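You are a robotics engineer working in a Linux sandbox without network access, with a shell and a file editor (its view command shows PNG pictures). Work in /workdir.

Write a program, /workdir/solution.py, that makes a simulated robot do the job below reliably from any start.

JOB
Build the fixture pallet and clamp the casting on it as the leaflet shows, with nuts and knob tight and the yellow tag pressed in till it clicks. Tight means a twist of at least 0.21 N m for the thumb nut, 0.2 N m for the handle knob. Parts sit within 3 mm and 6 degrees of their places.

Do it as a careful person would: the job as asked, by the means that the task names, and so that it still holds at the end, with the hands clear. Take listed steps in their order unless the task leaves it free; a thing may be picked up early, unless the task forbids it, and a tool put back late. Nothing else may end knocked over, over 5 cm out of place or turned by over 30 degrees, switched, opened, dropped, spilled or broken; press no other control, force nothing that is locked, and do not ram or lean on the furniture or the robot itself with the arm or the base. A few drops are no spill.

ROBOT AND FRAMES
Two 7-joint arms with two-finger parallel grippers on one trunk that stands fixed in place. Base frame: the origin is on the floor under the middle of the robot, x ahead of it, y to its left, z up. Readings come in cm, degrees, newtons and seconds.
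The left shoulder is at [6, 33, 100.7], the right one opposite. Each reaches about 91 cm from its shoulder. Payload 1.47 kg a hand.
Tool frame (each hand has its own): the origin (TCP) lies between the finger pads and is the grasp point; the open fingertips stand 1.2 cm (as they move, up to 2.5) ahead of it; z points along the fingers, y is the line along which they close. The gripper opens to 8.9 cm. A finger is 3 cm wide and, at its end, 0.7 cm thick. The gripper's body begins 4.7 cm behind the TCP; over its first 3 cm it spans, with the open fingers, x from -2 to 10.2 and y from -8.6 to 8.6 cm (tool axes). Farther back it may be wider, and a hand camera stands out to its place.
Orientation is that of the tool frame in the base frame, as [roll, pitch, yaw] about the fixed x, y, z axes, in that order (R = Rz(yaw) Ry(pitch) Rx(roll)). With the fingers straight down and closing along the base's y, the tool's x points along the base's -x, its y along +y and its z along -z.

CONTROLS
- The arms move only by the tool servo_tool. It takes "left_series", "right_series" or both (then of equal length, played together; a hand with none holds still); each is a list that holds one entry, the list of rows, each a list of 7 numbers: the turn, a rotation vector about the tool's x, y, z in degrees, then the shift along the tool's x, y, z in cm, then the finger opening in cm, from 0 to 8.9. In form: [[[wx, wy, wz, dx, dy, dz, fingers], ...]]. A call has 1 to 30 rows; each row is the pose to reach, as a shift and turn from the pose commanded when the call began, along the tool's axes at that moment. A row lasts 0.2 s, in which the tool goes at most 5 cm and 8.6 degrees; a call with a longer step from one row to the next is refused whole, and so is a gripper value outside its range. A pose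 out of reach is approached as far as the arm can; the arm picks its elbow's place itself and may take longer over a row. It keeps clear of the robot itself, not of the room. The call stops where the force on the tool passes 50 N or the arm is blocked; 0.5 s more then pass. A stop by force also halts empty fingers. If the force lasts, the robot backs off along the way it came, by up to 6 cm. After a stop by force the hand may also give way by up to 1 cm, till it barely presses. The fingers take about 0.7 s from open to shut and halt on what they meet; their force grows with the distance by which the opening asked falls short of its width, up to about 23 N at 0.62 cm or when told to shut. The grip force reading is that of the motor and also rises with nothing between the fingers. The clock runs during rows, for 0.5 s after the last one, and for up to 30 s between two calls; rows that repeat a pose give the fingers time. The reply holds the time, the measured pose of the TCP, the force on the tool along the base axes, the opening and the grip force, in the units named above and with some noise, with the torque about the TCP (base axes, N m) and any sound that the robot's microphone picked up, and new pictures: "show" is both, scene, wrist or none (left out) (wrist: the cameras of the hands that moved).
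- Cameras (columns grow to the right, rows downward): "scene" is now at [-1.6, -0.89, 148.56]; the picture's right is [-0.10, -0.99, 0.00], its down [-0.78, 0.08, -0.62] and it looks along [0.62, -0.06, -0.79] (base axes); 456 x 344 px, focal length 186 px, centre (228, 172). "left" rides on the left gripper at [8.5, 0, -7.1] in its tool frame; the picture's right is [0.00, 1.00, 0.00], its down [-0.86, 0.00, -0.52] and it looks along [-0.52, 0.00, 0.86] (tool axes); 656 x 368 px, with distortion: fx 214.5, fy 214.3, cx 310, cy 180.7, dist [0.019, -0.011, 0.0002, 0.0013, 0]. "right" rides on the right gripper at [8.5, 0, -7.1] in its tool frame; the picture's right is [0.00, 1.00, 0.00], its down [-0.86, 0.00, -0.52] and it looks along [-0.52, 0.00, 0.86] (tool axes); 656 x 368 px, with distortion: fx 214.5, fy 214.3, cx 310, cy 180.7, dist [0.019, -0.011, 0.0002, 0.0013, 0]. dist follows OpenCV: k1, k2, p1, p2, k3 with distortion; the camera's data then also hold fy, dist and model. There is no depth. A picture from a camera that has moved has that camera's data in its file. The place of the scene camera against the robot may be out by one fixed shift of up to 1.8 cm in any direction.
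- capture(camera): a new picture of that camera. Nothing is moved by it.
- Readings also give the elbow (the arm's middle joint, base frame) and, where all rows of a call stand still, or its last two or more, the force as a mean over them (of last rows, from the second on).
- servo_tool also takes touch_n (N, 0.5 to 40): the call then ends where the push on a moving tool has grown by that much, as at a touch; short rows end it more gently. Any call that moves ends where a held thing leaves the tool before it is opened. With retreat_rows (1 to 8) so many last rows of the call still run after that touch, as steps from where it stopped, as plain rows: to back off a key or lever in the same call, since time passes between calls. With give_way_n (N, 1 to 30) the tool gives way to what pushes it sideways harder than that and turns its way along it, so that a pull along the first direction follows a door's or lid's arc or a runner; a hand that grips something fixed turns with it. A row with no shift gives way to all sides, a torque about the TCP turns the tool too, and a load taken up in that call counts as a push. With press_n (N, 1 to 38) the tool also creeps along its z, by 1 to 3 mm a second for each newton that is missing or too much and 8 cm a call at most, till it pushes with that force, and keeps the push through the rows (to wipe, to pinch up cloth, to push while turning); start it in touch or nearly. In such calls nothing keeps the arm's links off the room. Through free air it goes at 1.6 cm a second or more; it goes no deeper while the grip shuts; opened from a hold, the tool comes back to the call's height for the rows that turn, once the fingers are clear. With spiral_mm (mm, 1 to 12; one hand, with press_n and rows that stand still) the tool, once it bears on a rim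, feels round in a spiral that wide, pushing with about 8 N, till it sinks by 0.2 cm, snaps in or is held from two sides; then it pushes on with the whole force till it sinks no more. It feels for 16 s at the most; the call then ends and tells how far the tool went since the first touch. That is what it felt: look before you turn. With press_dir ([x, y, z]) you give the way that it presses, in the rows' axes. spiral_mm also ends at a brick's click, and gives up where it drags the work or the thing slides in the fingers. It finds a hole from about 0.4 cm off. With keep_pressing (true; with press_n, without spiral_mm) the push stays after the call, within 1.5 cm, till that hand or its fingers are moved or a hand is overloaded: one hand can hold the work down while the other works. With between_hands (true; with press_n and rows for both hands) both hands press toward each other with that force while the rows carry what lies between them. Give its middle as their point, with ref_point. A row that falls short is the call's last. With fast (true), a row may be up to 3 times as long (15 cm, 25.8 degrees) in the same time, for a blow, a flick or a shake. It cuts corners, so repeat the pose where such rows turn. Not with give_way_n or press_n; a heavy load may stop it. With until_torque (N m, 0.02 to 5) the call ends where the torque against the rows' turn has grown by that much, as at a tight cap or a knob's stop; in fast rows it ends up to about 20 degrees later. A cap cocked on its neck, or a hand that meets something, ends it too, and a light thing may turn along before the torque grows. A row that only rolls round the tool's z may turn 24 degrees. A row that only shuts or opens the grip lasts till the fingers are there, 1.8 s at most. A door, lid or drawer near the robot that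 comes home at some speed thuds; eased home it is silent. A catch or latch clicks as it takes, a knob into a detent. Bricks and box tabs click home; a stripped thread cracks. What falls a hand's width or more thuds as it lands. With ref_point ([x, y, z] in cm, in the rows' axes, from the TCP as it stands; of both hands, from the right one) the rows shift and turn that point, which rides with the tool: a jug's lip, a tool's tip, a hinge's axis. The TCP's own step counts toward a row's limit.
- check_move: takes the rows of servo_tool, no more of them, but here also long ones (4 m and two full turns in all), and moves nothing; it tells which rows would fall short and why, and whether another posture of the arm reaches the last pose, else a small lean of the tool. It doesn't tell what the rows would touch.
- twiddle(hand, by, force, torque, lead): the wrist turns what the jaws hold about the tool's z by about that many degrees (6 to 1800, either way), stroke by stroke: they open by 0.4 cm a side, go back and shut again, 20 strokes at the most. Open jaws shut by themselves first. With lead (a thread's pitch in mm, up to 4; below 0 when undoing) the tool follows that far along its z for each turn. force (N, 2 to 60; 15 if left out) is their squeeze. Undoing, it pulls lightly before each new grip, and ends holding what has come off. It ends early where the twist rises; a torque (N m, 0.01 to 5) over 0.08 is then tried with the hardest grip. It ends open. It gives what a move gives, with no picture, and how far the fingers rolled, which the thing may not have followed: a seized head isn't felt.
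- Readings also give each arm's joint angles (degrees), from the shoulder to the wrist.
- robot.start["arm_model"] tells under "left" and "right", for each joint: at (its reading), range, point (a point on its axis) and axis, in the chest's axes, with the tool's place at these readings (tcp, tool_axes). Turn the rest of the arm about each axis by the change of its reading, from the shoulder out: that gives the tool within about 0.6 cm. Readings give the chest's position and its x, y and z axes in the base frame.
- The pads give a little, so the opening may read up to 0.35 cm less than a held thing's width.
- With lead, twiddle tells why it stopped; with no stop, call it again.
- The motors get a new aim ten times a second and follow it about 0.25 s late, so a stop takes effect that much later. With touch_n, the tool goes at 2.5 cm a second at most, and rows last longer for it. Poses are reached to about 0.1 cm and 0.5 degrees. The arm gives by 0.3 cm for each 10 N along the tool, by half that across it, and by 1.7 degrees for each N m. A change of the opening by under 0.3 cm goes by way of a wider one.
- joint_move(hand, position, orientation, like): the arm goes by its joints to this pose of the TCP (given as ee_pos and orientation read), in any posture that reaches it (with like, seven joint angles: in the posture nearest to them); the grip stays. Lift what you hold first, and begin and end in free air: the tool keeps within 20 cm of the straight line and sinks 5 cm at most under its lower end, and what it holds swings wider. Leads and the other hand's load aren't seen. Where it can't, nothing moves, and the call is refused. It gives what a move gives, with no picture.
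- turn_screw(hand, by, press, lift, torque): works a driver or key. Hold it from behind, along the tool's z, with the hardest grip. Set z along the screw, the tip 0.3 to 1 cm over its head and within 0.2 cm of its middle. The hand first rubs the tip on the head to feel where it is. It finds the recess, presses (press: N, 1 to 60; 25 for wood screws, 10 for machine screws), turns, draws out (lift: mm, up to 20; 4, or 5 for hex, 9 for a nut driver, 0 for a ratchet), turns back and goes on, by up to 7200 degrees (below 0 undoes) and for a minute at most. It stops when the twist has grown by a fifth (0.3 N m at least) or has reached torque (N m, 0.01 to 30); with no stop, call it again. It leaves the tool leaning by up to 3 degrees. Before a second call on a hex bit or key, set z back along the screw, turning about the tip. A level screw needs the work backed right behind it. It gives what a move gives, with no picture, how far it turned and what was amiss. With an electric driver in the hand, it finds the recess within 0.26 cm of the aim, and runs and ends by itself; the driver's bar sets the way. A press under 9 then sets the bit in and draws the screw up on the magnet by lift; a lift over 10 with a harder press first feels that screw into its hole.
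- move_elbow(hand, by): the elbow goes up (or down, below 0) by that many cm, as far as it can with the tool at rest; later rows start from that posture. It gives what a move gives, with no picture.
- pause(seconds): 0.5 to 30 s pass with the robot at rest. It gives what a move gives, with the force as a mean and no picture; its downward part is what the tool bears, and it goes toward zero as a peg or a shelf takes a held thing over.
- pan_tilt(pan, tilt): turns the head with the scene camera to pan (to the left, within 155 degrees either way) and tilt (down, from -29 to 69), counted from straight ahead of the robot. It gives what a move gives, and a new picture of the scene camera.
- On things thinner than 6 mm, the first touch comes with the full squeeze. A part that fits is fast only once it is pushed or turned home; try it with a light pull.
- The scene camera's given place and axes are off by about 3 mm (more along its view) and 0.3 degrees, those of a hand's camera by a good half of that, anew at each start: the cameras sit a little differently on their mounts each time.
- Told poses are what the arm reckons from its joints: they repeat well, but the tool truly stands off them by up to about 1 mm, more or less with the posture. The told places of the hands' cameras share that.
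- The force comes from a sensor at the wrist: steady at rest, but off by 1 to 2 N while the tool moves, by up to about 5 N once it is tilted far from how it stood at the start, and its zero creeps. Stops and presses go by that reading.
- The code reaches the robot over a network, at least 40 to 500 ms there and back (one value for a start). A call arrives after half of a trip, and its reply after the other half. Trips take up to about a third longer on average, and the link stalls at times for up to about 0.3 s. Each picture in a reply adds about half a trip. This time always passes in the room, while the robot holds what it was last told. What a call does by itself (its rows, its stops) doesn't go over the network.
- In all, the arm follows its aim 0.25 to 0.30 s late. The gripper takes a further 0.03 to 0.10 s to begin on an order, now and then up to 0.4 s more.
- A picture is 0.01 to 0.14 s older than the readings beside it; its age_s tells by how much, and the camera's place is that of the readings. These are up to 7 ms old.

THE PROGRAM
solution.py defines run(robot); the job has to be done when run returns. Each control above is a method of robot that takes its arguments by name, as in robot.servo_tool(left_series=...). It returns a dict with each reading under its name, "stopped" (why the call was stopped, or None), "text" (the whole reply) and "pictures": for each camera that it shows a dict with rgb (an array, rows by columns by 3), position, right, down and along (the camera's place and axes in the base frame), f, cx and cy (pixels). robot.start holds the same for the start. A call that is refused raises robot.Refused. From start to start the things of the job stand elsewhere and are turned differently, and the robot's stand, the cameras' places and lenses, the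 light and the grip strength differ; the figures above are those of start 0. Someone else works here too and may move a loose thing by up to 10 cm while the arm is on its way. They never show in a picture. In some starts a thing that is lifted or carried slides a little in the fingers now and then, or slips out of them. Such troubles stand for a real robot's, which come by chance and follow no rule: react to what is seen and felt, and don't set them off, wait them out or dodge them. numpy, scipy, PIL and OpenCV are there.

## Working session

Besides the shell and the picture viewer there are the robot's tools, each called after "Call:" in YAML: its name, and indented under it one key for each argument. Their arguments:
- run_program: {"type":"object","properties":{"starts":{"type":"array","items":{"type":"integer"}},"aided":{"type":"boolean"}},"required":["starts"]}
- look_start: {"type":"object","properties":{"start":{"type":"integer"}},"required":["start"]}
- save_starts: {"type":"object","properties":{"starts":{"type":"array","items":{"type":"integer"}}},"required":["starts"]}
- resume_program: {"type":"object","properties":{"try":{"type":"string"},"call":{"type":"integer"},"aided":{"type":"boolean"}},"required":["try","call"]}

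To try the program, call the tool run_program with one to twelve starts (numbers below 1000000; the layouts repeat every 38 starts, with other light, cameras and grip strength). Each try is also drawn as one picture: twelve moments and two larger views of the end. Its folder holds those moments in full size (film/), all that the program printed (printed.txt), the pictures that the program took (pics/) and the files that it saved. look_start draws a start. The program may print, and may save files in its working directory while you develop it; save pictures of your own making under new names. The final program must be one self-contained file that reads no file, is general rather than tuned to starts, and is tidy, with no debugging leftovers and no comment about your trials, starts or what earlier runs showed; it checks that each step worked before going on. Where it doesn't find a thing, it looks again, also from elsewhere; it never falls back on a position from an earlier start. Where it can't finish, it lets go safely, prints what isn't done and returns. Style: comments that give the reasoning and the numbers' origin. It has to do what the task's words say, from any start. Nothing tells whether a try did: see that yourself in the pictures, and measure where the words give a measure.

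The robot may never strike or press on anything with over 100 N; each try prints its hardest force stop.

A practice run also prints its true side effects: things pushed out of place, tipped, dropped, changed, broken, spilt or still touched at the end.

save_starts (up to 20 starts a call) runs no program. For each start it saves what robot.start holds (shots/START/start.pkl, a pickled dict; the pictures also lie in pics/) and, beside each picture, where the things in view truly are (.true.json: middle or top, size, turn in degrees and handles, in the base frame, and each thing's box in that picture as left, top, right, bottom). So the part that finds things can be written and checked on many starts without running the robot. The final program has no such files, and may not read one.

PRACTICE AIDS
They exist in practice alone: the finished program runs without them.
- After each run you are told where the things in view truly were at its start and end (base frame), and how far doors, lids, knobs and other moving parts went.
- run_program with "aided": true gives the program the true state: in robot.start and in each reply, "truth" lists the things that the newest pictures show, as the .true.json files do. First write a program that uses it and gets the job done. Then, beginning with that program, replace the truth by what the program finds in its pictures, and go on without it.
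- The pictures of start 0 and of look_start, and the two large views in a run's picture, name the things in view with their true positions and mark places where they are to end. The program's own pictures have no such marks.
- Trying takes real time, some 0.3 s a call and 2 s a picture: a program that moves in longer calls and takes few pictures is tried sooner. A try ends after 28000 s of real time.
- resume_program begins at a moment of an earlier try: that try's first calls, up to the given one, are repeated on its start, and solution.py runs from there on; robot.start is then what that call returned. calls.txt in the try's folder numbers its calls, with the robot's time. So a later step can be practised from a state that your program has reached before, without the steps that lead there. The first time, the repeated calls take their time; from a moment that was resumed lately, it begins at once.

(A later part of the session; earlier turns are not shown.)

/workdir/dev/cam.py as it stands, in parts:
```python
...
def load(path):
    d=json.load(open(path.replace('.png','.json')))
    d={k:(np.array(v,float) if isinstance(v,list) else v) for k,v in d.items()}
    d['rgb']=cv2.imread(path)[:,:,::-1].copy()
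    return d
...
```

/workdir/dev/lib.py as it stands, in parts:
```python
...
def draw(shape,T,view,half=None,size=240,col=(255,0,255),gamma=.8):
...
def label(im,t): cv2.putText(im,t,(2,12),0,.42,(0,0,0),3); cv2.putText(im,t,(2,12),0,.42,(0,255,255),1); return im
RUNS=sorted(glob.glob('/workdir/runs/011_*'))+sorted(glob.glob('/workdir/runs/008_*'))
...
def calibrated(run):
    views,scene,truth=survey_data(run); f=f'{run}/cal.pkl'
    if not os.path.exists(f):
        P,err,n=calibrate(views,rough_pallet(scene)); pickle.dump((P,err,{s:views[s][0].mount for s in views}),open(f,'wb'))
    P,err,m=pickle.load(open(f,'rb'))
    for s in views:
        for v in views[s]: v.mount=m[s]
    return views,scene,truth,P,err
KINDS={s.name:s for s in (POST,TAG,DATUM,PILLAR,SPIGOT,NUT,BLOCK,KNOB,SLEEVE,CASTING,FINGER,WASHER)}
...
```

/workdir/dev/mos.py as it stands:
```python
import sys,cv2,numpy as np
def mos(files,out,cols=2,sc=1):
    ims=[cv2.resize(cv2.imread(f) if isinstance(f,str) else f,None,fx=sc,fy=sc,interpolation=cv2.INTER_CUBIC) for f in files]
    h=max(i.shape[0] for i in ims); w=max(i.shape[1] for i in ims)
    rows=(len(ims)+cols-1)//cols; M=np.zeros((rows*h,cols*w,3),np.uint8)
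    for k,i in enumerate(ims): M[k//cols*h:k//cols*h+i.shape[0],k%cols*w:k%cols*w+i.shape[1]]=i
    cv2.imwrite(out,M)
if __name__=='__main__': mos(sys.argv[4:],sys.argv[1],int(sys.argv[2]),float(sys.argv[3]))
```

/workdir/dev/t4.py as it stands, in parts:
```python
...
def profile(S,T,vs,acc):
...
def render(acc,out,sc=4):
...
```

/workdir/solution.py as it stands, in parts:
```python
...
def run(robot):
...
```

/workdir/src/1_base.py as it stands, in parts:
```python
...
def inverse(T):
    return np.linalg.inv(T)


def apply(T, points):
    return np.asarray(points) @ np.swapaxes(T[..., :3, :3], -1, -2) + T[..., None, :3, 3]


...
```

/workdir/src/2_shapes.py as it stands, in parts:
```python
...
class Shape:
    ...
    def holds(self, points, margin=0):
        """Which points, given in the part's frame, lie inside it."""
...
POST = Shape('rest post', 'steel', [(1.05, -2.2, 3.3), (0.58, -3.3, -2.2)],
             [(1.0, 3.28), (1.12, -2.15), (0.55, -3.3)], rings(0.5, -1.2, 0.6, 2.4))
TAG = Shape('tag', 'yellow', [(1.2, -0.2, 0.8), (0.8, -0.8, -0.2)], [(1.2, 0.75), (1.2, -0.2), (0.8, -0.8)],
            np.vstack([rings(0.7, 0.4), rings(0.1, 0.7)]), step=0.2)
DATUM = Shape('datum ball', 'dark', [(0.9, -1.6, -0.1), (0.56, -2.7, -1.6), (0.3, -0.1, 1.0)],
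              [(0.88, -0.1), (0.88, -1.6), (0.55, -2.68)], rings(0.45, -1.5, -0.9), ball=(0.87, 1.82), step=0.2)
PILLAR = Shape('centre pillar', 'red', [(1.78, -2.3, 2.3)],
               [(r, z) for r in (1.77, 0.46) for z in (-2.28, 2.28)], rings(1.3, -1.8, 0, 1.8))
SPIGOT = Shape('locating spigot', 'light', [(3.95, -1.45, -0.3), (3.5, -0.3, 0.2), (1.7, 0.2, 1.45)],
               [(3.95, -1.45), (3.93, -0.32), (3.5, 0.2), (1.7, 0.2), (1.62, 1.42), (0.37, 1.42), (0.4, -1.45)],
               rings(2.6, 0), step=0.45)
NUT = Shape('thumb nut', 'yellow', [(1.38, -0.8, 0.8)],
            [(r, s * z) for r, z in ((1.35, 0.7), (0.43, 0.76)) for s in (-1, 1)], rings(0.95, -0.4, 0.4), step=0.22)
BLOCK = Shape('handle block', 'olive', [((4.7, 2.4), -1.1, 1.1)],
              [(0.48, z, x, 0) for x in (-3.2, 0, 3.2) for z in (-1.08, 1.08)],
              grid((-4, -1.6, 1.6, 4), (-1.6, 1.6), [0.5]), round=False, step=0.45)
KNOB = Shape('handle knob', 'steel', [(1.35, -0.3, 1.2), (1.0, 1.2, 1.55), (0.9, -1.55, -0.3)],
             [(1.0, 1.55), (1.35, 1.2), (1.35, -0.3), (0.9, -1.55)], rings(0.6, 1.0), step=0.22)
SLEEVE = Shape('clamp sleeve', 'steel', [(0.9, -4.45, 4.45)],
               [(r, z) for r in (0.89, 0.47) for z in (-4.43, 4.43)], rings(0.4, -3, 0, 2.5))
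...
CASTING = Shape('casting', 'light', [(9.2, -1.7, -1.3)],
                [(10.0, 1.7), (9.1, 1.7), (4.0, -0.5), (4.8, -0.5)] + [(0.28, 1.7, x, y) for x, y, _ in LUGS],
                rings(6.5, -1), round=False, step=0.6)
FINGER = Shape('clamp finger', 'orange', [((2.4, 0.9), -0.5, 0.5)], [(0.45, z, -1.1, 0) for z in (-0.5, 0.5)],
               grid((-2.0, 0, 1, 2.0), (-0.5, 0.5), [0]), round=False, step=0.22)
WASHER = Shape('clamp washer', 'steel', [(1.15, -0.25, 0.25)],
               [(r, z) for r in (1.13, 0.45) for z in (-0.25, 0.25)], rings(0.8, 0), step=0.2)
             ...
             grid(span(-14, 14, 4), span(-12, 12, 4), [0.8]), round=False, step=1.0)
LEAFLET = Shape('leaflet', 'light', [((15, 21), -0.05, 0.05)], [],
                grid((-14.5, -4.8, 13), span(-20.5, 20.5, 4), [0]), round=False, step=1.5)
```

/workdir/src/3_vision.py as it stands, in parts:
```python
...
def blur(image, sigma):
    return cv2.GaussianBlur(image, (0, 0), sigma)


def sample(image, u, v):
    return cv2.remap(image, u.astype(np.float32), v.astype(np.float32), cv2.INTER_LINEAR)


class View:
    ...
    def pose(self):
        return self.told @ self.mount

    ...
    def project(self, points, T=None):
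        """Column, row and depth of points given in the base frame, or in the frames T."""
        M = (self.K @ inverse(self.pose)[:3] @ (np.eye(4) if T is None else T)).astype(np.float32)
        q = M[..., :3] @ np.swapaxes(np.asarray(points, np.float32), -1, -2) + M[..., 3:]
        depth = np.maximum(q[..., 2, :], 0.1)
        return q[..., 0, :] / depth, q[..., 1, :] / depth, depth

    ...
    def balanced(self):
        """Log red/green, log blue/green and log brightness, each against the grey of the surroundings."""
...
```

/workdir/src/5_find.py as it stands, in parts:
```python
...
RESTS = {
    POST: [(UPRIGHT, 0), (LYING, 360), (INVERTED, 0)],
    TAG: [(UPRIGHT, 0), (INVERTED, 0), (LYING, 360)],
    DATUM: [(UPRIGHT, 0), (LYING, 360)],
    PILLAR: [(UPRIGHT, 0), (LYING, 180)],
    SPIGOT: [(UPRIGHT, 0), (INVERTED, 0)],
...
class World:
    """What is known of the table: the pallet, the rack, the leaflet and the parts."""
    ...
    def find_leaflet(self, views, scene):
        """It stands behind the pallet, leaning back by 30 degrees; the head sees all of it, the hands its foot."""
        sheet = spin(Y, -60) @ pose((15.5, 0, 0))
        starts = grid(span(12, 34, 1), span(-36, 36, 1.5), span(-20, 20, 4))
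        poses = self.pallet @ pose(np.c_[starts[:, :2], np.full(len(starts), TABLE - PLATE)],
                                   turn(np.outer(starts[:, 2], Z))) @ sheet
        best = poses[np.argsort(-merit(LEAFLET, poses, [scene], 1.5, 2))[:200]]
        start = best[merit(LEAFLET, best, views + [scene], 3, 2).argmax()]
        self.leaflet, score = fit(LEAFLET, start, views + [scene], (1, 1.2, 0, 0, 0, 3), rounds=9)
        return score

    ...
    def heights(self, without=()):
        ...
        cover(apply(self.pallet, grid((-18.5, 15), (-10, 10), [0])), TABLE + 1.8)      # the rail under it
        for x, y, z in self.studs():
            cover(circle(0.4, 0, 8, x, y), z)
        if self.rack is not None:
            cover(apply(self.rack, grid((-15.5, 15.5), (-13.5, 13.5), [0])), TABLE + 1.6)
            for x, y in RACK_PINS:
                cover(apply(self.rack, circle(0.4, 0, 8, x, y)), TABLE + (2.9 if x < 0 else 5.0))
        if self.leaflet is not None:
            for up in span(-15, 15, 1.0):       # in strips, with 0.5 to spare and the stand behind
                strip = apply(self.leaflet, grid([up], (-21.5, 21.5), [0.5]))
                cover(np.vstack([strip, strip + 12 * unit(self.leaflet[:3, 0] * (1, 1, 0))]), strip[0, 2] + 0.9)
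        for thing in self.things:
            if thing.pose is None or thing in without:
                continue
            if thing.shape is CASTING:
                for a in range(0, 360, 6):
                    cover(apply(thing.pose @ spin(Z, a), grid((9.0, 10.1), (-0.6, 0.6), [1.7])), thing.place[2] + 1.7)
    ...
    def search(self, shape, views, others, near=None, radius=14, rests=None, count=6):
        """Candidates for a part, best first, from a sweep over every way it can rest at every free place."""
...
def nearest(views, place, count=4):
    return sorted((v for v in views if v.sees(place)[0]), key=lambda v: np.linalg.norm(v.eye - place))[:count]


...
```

View /workdir/pics/a.png

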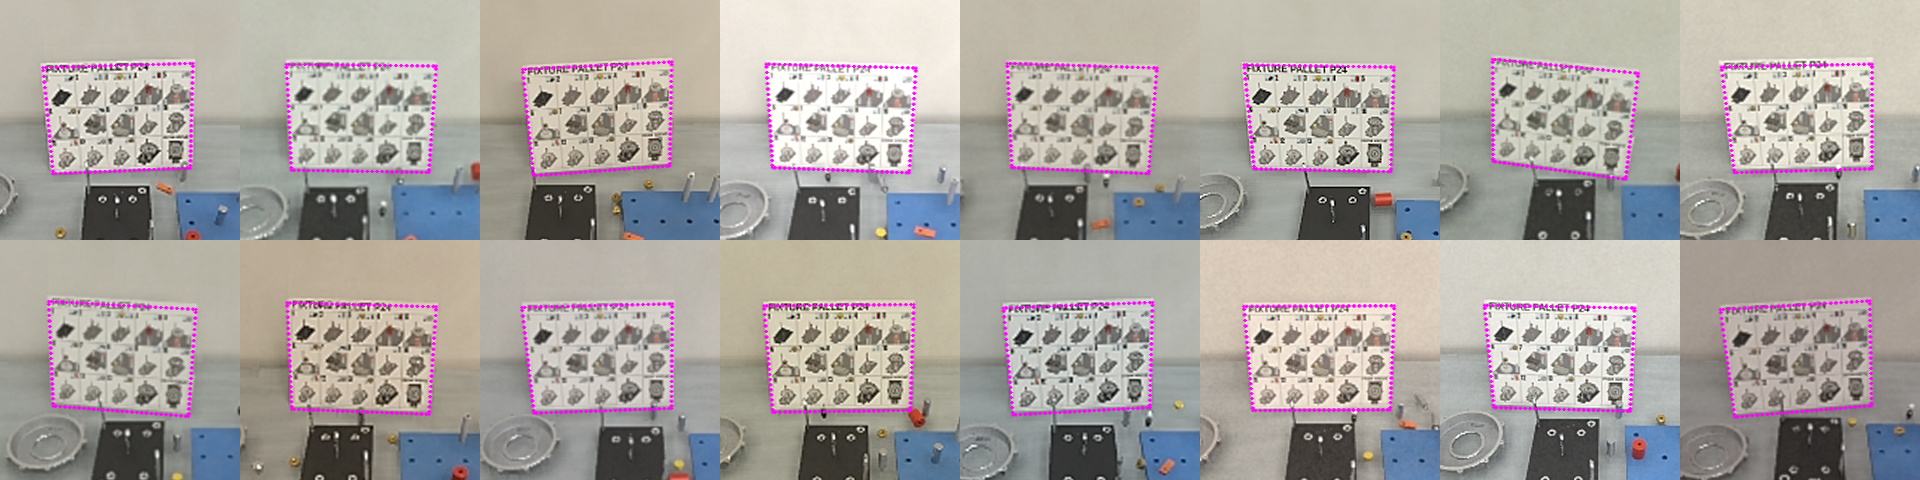

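```bash
cd /workdir; sed -i 's/\[((15, 21), -0.05, 0.05)\]/[((15.4, 21), -0.05, 0.05)]/' src/2_shapes.py; sed -i 's/pose((15.5, 0, 0))/pose((15.9, 0, 0))/; s/for up in span(-15, 15, 1.0)/for up in span(-15.5, 15.5, 1.0)/' src/5_find.py
cat > dev/t8.py <<'E'
from lib import *
cv2.setNumThreads(1)
ORDER=[(CASTING,1),(BLOCK,1),(SPIGOT,1),(PILLAR,1),(FINGER,2),(NUT,3),(TAG,1),(SLEEVE,2),(WASHER,2),(DATUM,1),(POST,4),(KNOB,1)]
def one(run):
    views,scene,truth,P,err=calibrated(run); V=views['left']+views['right']
    W=World(P); W.rack,W.leaflet=pickle.load(open(run+'/fix.pkl','rb')); out=run[-11:]+' '; res=[]
    for S,n in ORDER:
        t=time.time(); c=W.search(S,V,W.things,rests=RESTS[S][:2] if S in (POST,FINGER,NUT,PILLAR) else RESTS[S][:1],count=n+2); keep=[]
        for th in c:
            if not any(np.linalg.norm(th.place-k.place)<1.6 or S.holds(apply(inverse(k.pose),[th.place]),.6)[0] for k in keep): keep.append(th)
        keep=keep[:n+1]; W.things+=keep[:n]
        def flag(th):
            tr=[x for x in truth if x['name']==S.name and np.linalg.norm(th.place-x['centre'])<1]
            return ('T' if tr[0]['tilt'] in (0,180) else 'L') if tr else '?'
        out+=f' {S.name[-4:]}:'+','.join(f'{int(th.merit*100)}{flag(th)}' for th in keep)+f'({time.time()-t:.1f})'
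        res+=[(S.name,th.pose,th.merit,i<n) for i,th in enumerate(keep)]
    pickle.dump(res,open(run+'/found.pkl','wb'))
    return out
if __name__=='__main__':
    from multiprocessing import Pool
    with Pool(2) as p:
        for o in p.imap(one,RUNS): print(o)
E
OPENBLAS_NUM_THREADS=1 python3 dev/t8.py
```

```text
/011_start1  ting:83T(4.3) lock:87T(0.7) igot:91T,38?(0.5) llar:92T(0.9) nger:72T,60L(1.1)  nut:74T,66T,57T,37?(1.1) tag:71?(0.2) eeve:81T,70T,29?(0.8) sher:93T,89T,40?(0.4) ball:65T,13?(0.7) post:79T,61T,46T,34?,33?(1.7) knob:52?,22?(0.3)
011_start11  ting:89T(4.1) lock:85T(0.7) igot:85T,48?(0.4) llar:83L(0.9) nger:69T,69T(1.2)  nut:73T,64T,51T,32?(1.1) tag:63?,42?(0.2) eeve:86T,71T,25?(0.9) sher:94T,90T,38?(0.4) ball:62T,19?(0.8) post:77T,66T,37?,37?,35?(1.7) knob:47?,15?(0.3)
011_start12  ting:76T(4.2) lock:83T(0.6) igot:79T,40?(0.4) llar:93T(0.7) nger:74T,65T(1.0)  nut:65T,32?,31L,29L(1.0) tag:27?(0.1) eeve:81T,71T,24?(0.7) sher:90T,89T,37?(0.3) ball:67T,8?(0.7) post:79T,78T,71T,62T,35?(1.5) knob:51?,18?(0.3)
011_start21  ting:85T(4.3) lock:82T(0.7) igot:70T,53?(0.4) llar:84T(0.8) nger:75T,65T(1.1)  nut:65T,64?,57T,31?(1.1) tag:55?(0.1) eeve:66T,60T,28?(0.8) sher:87T,84T,57?(0.3) ball:54T,6?(0.6) post:63T,50T,47T,29?,27L(1.7) knob:33?,13?(0.3)
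011_start22  ting:82T(3.8) lock:68T(0.6) igot:74T,45?(0.4) llar:100T(0.8) nger:74T,60T(1.0)  nut:63T,56?,28L,26?(1.0) tag:46?(0.2) eeve:60T,49T,37?(0.7) sher:88T,85T,36?(0.4) ball:51T,11?(0.7) post:75T,71T,48T,28?,27L(1.7) knob:47?,18?(0.3)
011_start24  ting:85T(3.6) lock:70T(0.6) igot:83T,49?(0.4) llar:63L(0.7) nger:74T,64T(0.9)  nut:73T,60?,49T,34?(1.0) tag:62?(0.1) eeve:75T,73T,28?(0.7) sher:86T,85T,43?(0.3) ball:61T,12?(0.7) post:75T,68T,64T,42?,34?(1.6) knob:49?,21?(0.3)
/011_start3  ting:85T(3.6) lock:79T(0.6) igot:82T,47?(0.4) llar:93T(0.8) nger:71T,36L(1.1)  nut:56T,55T,38?,31?(1.0) tag:27?(0.1) eeve:77T,67T,20?(0.7) sher:90T,89T,41?(0.3) ball:58T,9?(0.7) post:65T,60T,59T,40T,30?(1.8) knob:49?,19?(0.4)
011_start33  ting:92T(3.8) lock:64T(0.6) igot:78T,50?(0.4) llar:76T(0.7) nger:52T,50T(0.9)  nut:57T,45T,33?(0.9) tag:51?,42?(0.2) eeve:61T,50T,21?(0.8) sher:73T,72T,41?(0.4) ball:54T,13?(0.7) post:56T,49T,48T,48T,37?(1.8) knob:46?,14?(0.4)
/011_start4  ting:92T(3.9) lock:78T(0.6) igot:85T,49?(0.4) llar:88T(0.7) nger:68T,65T(0.9)  nut:67T,44T,31?,12L(1.0) tag:23?(0.1) eeve:68T,58T,24?(0.8) sher:85T,85T,36?(0.4) ball:58T,14?(0.7) post:62T,62T,54T,51T,39?(1.6) knob:43T,25?(0.4)
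/011_start6  ting:85T(3.9) lock:79T(0.6) igot:86T,43?(0.4) llar:88T(0.7) nger:74T,54T(0.8)  nut:64T,62T,54?,34?(0.8) tag:56?(0.1) eeve:82T,66T,25?(0.7) sher:89T,88T,38?(0.3) ball:61T,7?(0.7) post:70T,68T,60T,57T,50?(1.5) knob:54?,19?(0.3)
/011_start8  ting:82T(3.9) lock:71T(0.6) igot:79T,45?(0.4) llar:63L(0.7) nger:63T,51T,-1?(0.9)  nut:78T,63T,43T,33?(0.9) tag:63?(0.1) eeve:76T,70T,25?(0.7) sher:90T,86T,36?(0.3) ball:69T,5?(0.7) post:74T,60T,56?,49T,40?(1.6) knob:45?,23?(0.3)
/011_start9  ting:81T(4.0) lock:82T(0.6) igot:74T,41?(0.4) llar:73L(0.7) nger:64T,13L(1.1)  nut:74T,65T,63?,33?(1.0) tag:64?(0.1) eeve:86T,76T,23?(0.7) sher:96T,93T,40?(0.3) ball:62T,18?(0.7) post:79T,63T,53T,48?,34?(1.4) knob:48?,17?(0.3)
/008_start0  ting:90T(3.7) lock:78T(0.6) igot:85T,45?(0.4) llar:108T(0.7) nger:77T,75T(0.8)  nut:48L,38?,33L,18L(1.0) tag:27?(0.1) eeve:91T,80T,37?(0.6) sher:97T,80T,43?(0.3) ball:76T,12?(0.6) post:82T,69T,65T,51T,24?(1.6) knob:41?,14?(0.3)
008_start23  ting:98T(3.7) lock:79T(0.6) igot:79T,45?(0.4) llar:99T(0.7) nger:67T,44L(1.0)  nut:80T,59T,49?,35?(1.0) tag:67?(0.1) eeve:90T,83T,25?(0.7) sher:96T,87T,41?(0.3) ball:69T,14?(0.7) post:79T,62T,33L,30?,29L(1.7) knob:45?,16?(0.3)
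008_start32  ting:69T(3.3) lock:76T(0.5) igot:69T,37?(0.3) llar:88T(0.5) nger:60T,44T(0.7)  nut:66?,63?,36?,23?(0.7) tag:39?(0.1) eeve:76T,69T,36?(0.5) sher:90T,78T,49?(0.3) ball:56T,11?(0.6) post:71T,70T,51T,46T,25?(1.7) knob:44?,17?(0.3)
/008_start5  ting:76T(3.5) lock:66T(0.5) igot:71T,41?(0.3) llar:86T(0.6) nger:77T,70T(0.7)  nut:73T,51T,43T,41?(0.9) tag:74?(0.1) eeve:78T,76T,29?(0.7) sher:98T,82T,44?(0.3) ball:54T,11?(0.5) post:78T,76T,38?,34?,28L(1.4) knob:43?,18?(0.3)
```

```bash
cd /workdir; cat > dev/t9.py <<'E'
from lib import *
ims=[]
for run in RUNS:
    views,scene,truth,P,err=calibrated(run); V=views['left']+views['right']
    for t in truth:
        if t['name']=='rest post' and t['tilt']>5:
            print(run[-7:],t)
            vs=nearest(V,np.array(t['centre']),2)
            ims+=[label(draw(POST,pose(t['centre']),v,col=None,size=240),run[-7:]) for v in vs]
    for n,T,m,k in pickle.load(open(run+'/found.pkl','rb')):
        if n=='rest post' and m<.57 and not any(x['name']==n and np.linalg.norm(T[:3,3]-x['centre'])<1 for x in truth) and m>.33:
            ims.append(label(draw(POST,T,nearest(V,T[:3,3])[0],size=240),f'{run[-7:]} {m:.2f}'))
mos(ims,'pics/a.png',8)
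E
python3 dev/t9.py
```

```text
start11 {'name': 'rest post', 'centre': [72.4, -41.0, 75.1], 'size': [2.3, 2.3, 6.6], 'yaw': -1.0, 'tilt': 91, 'foot_top_z': [73.4, 76.8]}
start11 {'name': 'rest post', 'centre': [81.9, -12.0, 75.1], 'size': [2.3, 2.3, 6.6], 'yaw': 92.0, 'tilt': 91, 'foot_top_z': [73.7, 76.5]}
start21 {'name': 'rest post', 'centre': [68.8, -4.2, 75.1], 'size': [2.3, 2.3, 6.6], 'yaw': -74.0, 'tilt': 91, 'foot_top_z': [73.7, 76.5]}
start22 {'name': 'rest post', 'centre': [60.2, -36.5, 75.1], 'size': [2.3, 2.3, 6.6], 'yaw': -180.0, 'tilt': 91, 'foot_top_z': [73.7, 76.5]}
start24 {'name': 'rest post', 'centre': [37.9, 0.5, 75.1], 'size': [2.3, 2.3, 6.6], 'yaw': 176.0, 'tilt': 91, 'foot_top_z': [73.4, 76.8]}
_start8 {'name': 'rest post', 'centre': [58.3, -46.6, 75.1], 'size': [2.3, 2.3, 6.6], 'yaw': 177.0, 'tilt': 91, 'foot_top_z': [73.7, 76.5]}
start23 {'name': 'rest post', 'centre': [76.6, -23.6, 75.1], 'size': [2.3, 2.3, 6.6], 'yaw': -72.0, 'tilt': 91, 'foot_top_z': [73.4, 76.8]}
start23 {'name': 'rest post', 'centre': [67.8, -26.2, 75.1], 'size': [2.3, 2.3, 6.6], 'yaw': 84.0, 'tilt': 91, 'foot_top_z': [73.4, 76.8]}
_start5 {'name': 'rest post', 'centre': [68.0, -46.6, 75.1], 'size': [2.3, 2.3, 6.6], 'yaw': -175.0, 'tilt': 91, 'foot_top_z': [73.7, 76.5]}
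_start5 {'name': 'rest post', 'centre': [83.9, -36.8, 75.1], 'size': [2.3, 2.3, 6.6], 'yaw': -91.0, 'tilt': 91, 'foot_top_z': [73.4, 76.8]}
```

View /workdir/pics/a.png

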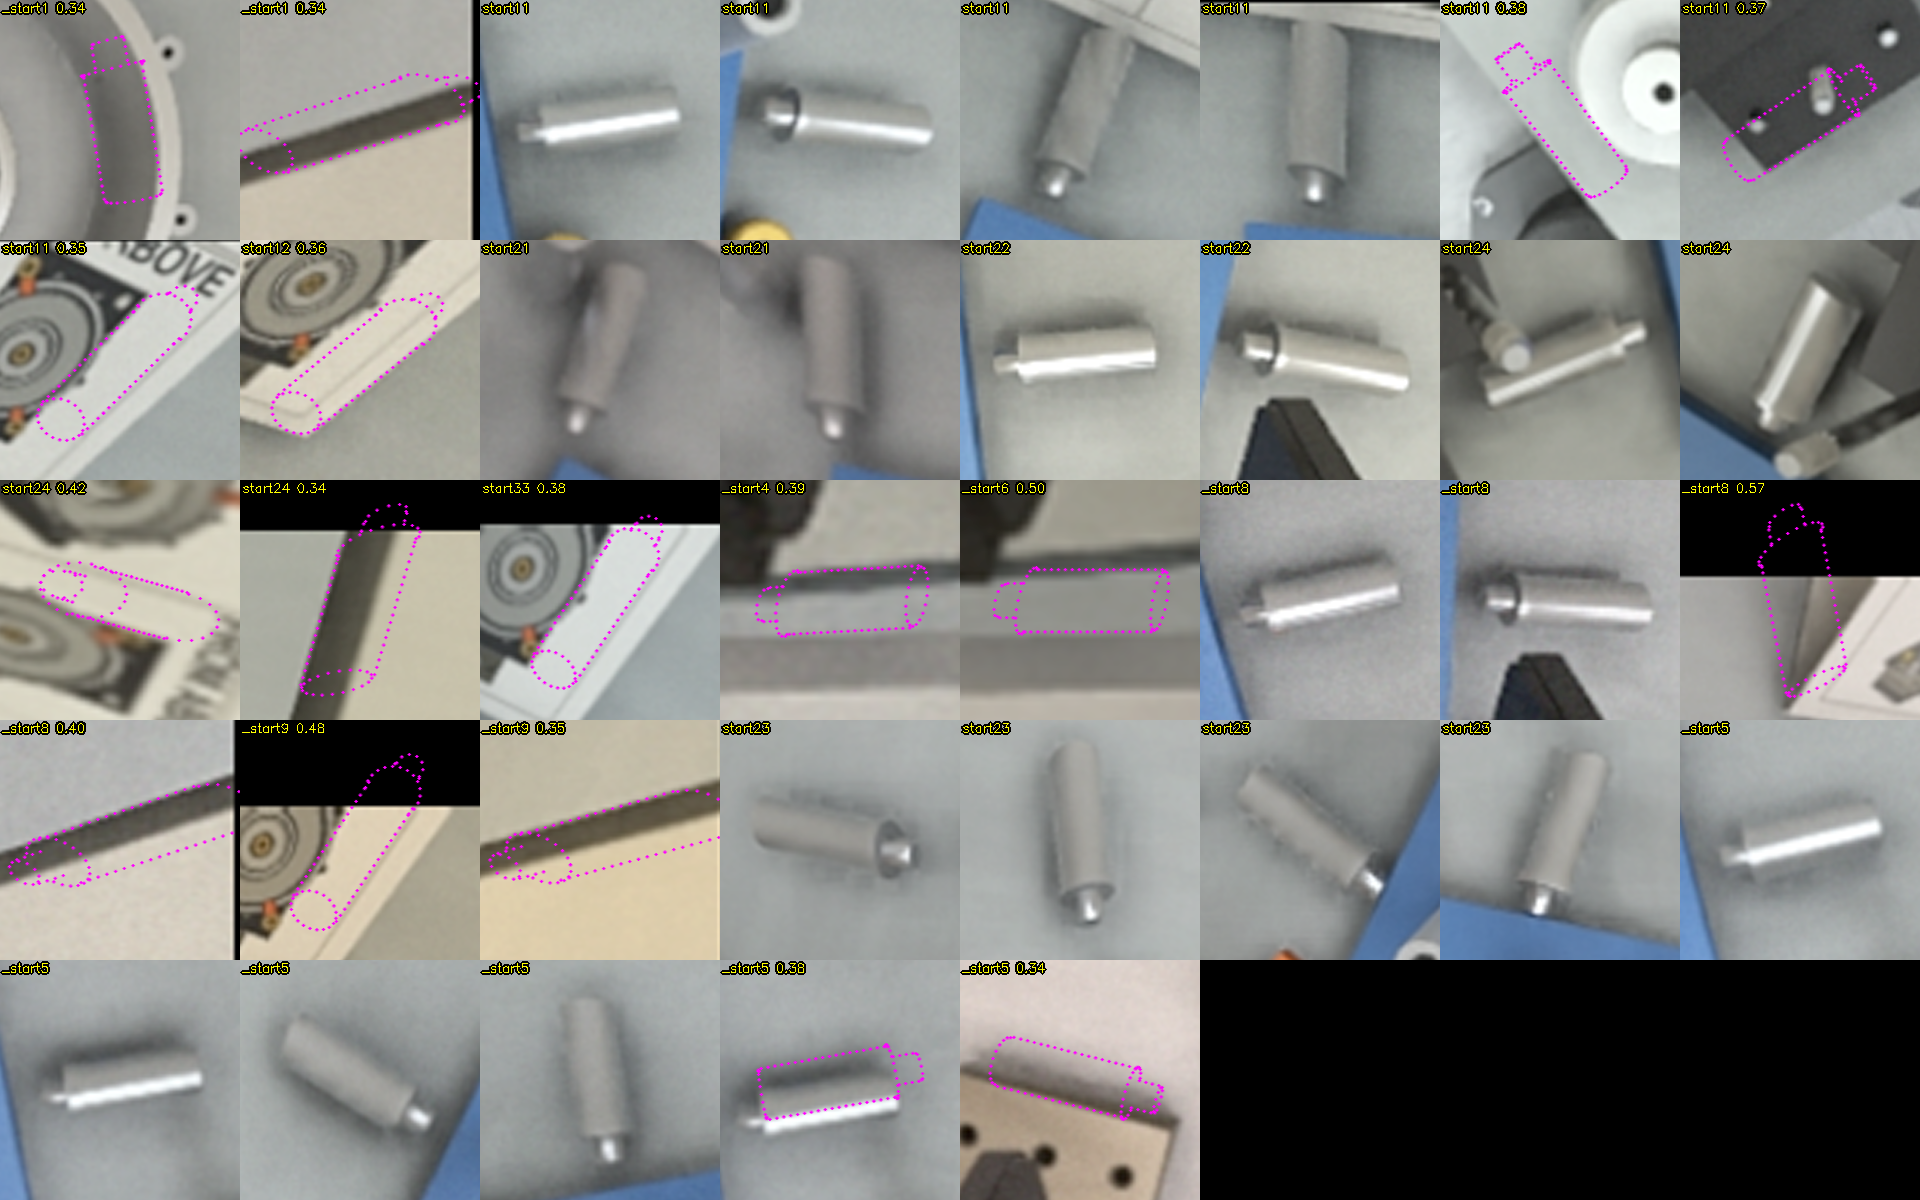

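```bash
cd /workdir; cat > dev/t9.py <<'E'
from lib import *
import copy
ims=[]
for run in RUNS:
    views,scene,truth,P,err=calibrated(run); V=views['left']+views['right']
    for t in truth:
        if t['name']=='rest post' and t['tilt']>5 or (t['name']=='rest post' and run.endswith('start33')):
            v=nearest(V,np.array(t['centre']),2)[0]
            ims.append(label(draw(POST,pose(t['centre']),v,col=None,size=200),run[-7:]))
            B=v.balanced(); u,w,_=v.project([t['centre']]); u,w=int(u[0]),int(w[0])
            for c in (B[...,0]-B[...,1],B[...,0]):
                c=blur(c,1.0); c=c-np.median(c[max(w-40,0):w+40,max(u-40,0):u+40])
                q=copy.copy(v); q.rgb=np.dstack([np.clip(128+c*(900 if len(ims)%3==1 else 1800),0,255).astype(np.uint8)]*3)
                ims.append(draw(POST,pose(t['centre']),q,col=None,size=200,gamma=1))
mos(ims,'pics/a.png',9)
E
python3 dev/t9.py
```

```text
(no output)
```

View /workdir/pics/a.png

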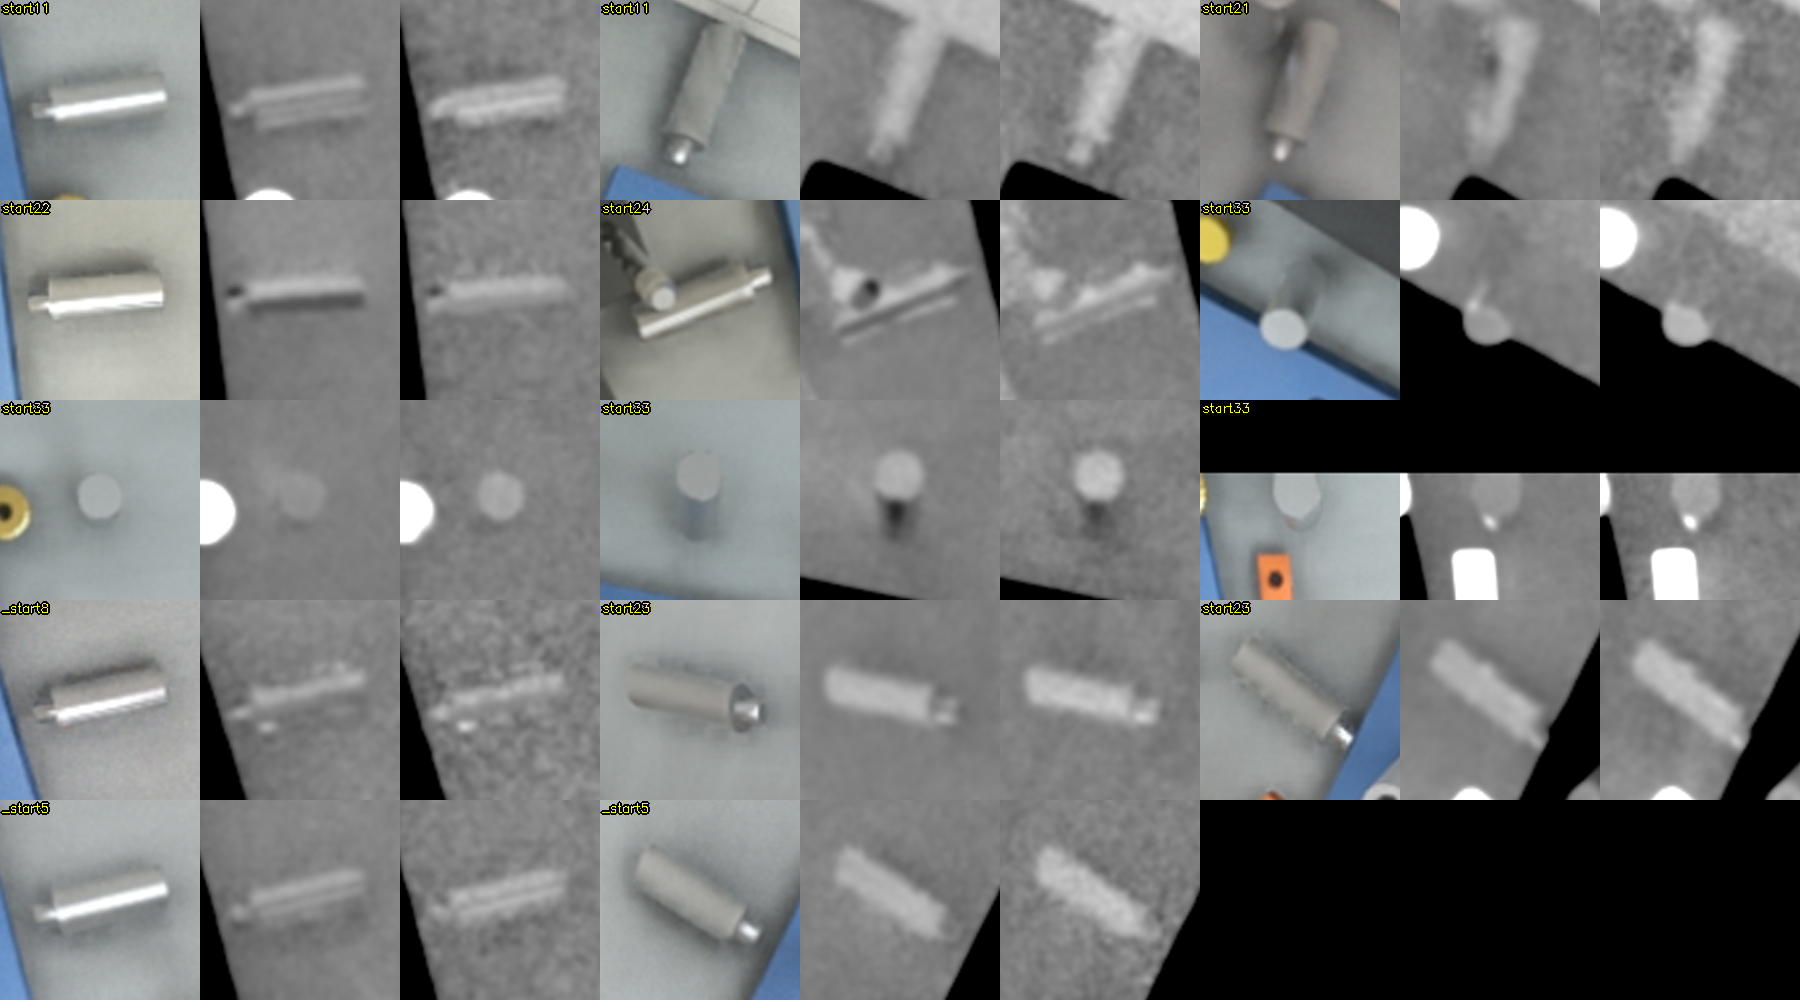

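```bash
cd /workdir; cat > dev/t10.py <<'E'
from t4 import *
acc={}; ims=[]; cols=collections.defaultdict(list)
for run in RUNS:
    views,scene,truth,P,err=calibrated(run); V=views['left']+views['right']
    for n,T,m,k in pickle.load(open(run+'/found.pkl','rb')):
        S=KINDS[n]
        if (S is TAG and m>.5) or (S is KNOB and m>.4) or (S is CASTING and run[-1] in '13') or (S in(WASHER,SLEEVE) and m>.85):
            vs=nearest(V,T[:3,3],6); profile(S,T,vs,acc)
            if S in (TAG,KNOB) and len(ims)<16: ims.append(draw(S,T,vs[-1],size=200))
        if S in (TAG,NUT) and m>.5:
            cols[n]+=[np.median(sample(v.balanced(),*v.project(S.inside,T[None])[:2])[0],0) for v in nearest(V,T[:3,3],6)]
for k,v in cols.items(): print(k,np.percentile(v,[2,20,50,80,98],axis=0).T)
C={k:acc.pop(k) for k in ['casting']}
render(acc,'pics/a.png',5); render(C,'pics/b.png',4)
mos(ims,'pics/c.png',8)
mos(['pics/a.png','pics/c.png','pics/b.png'],'pics/d.png',1)
a,b,c=[cv2.imread(f'pics/{x}.png') for x in 'abc']; a=a[:620]; w=max(x.shape[1] for x in (a,b,c))
cv2.imwrite('pics/d.png',np.vstack([np.pad(x,((0,0),(0,w-x.shape[1]),(0,0))) for x in (a,b,c)]))
E
python3 dev/t10.py
```

```text
thumb nut [[-0.    0.12  0.18  0.21  0.23]
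 [-0.71 -0.67 -0.6  -0.47 -0.07]
 [-0.4  -0.08  0.09  0.31  0.44]]
tag [[ 0.12  0.15  0.17  0.19  0.2 ]
 [-1.42 -1.25 -1.01 -0.72 -0.54]
 [-0.9   0.23  0.3   0.38  0.44]]
```

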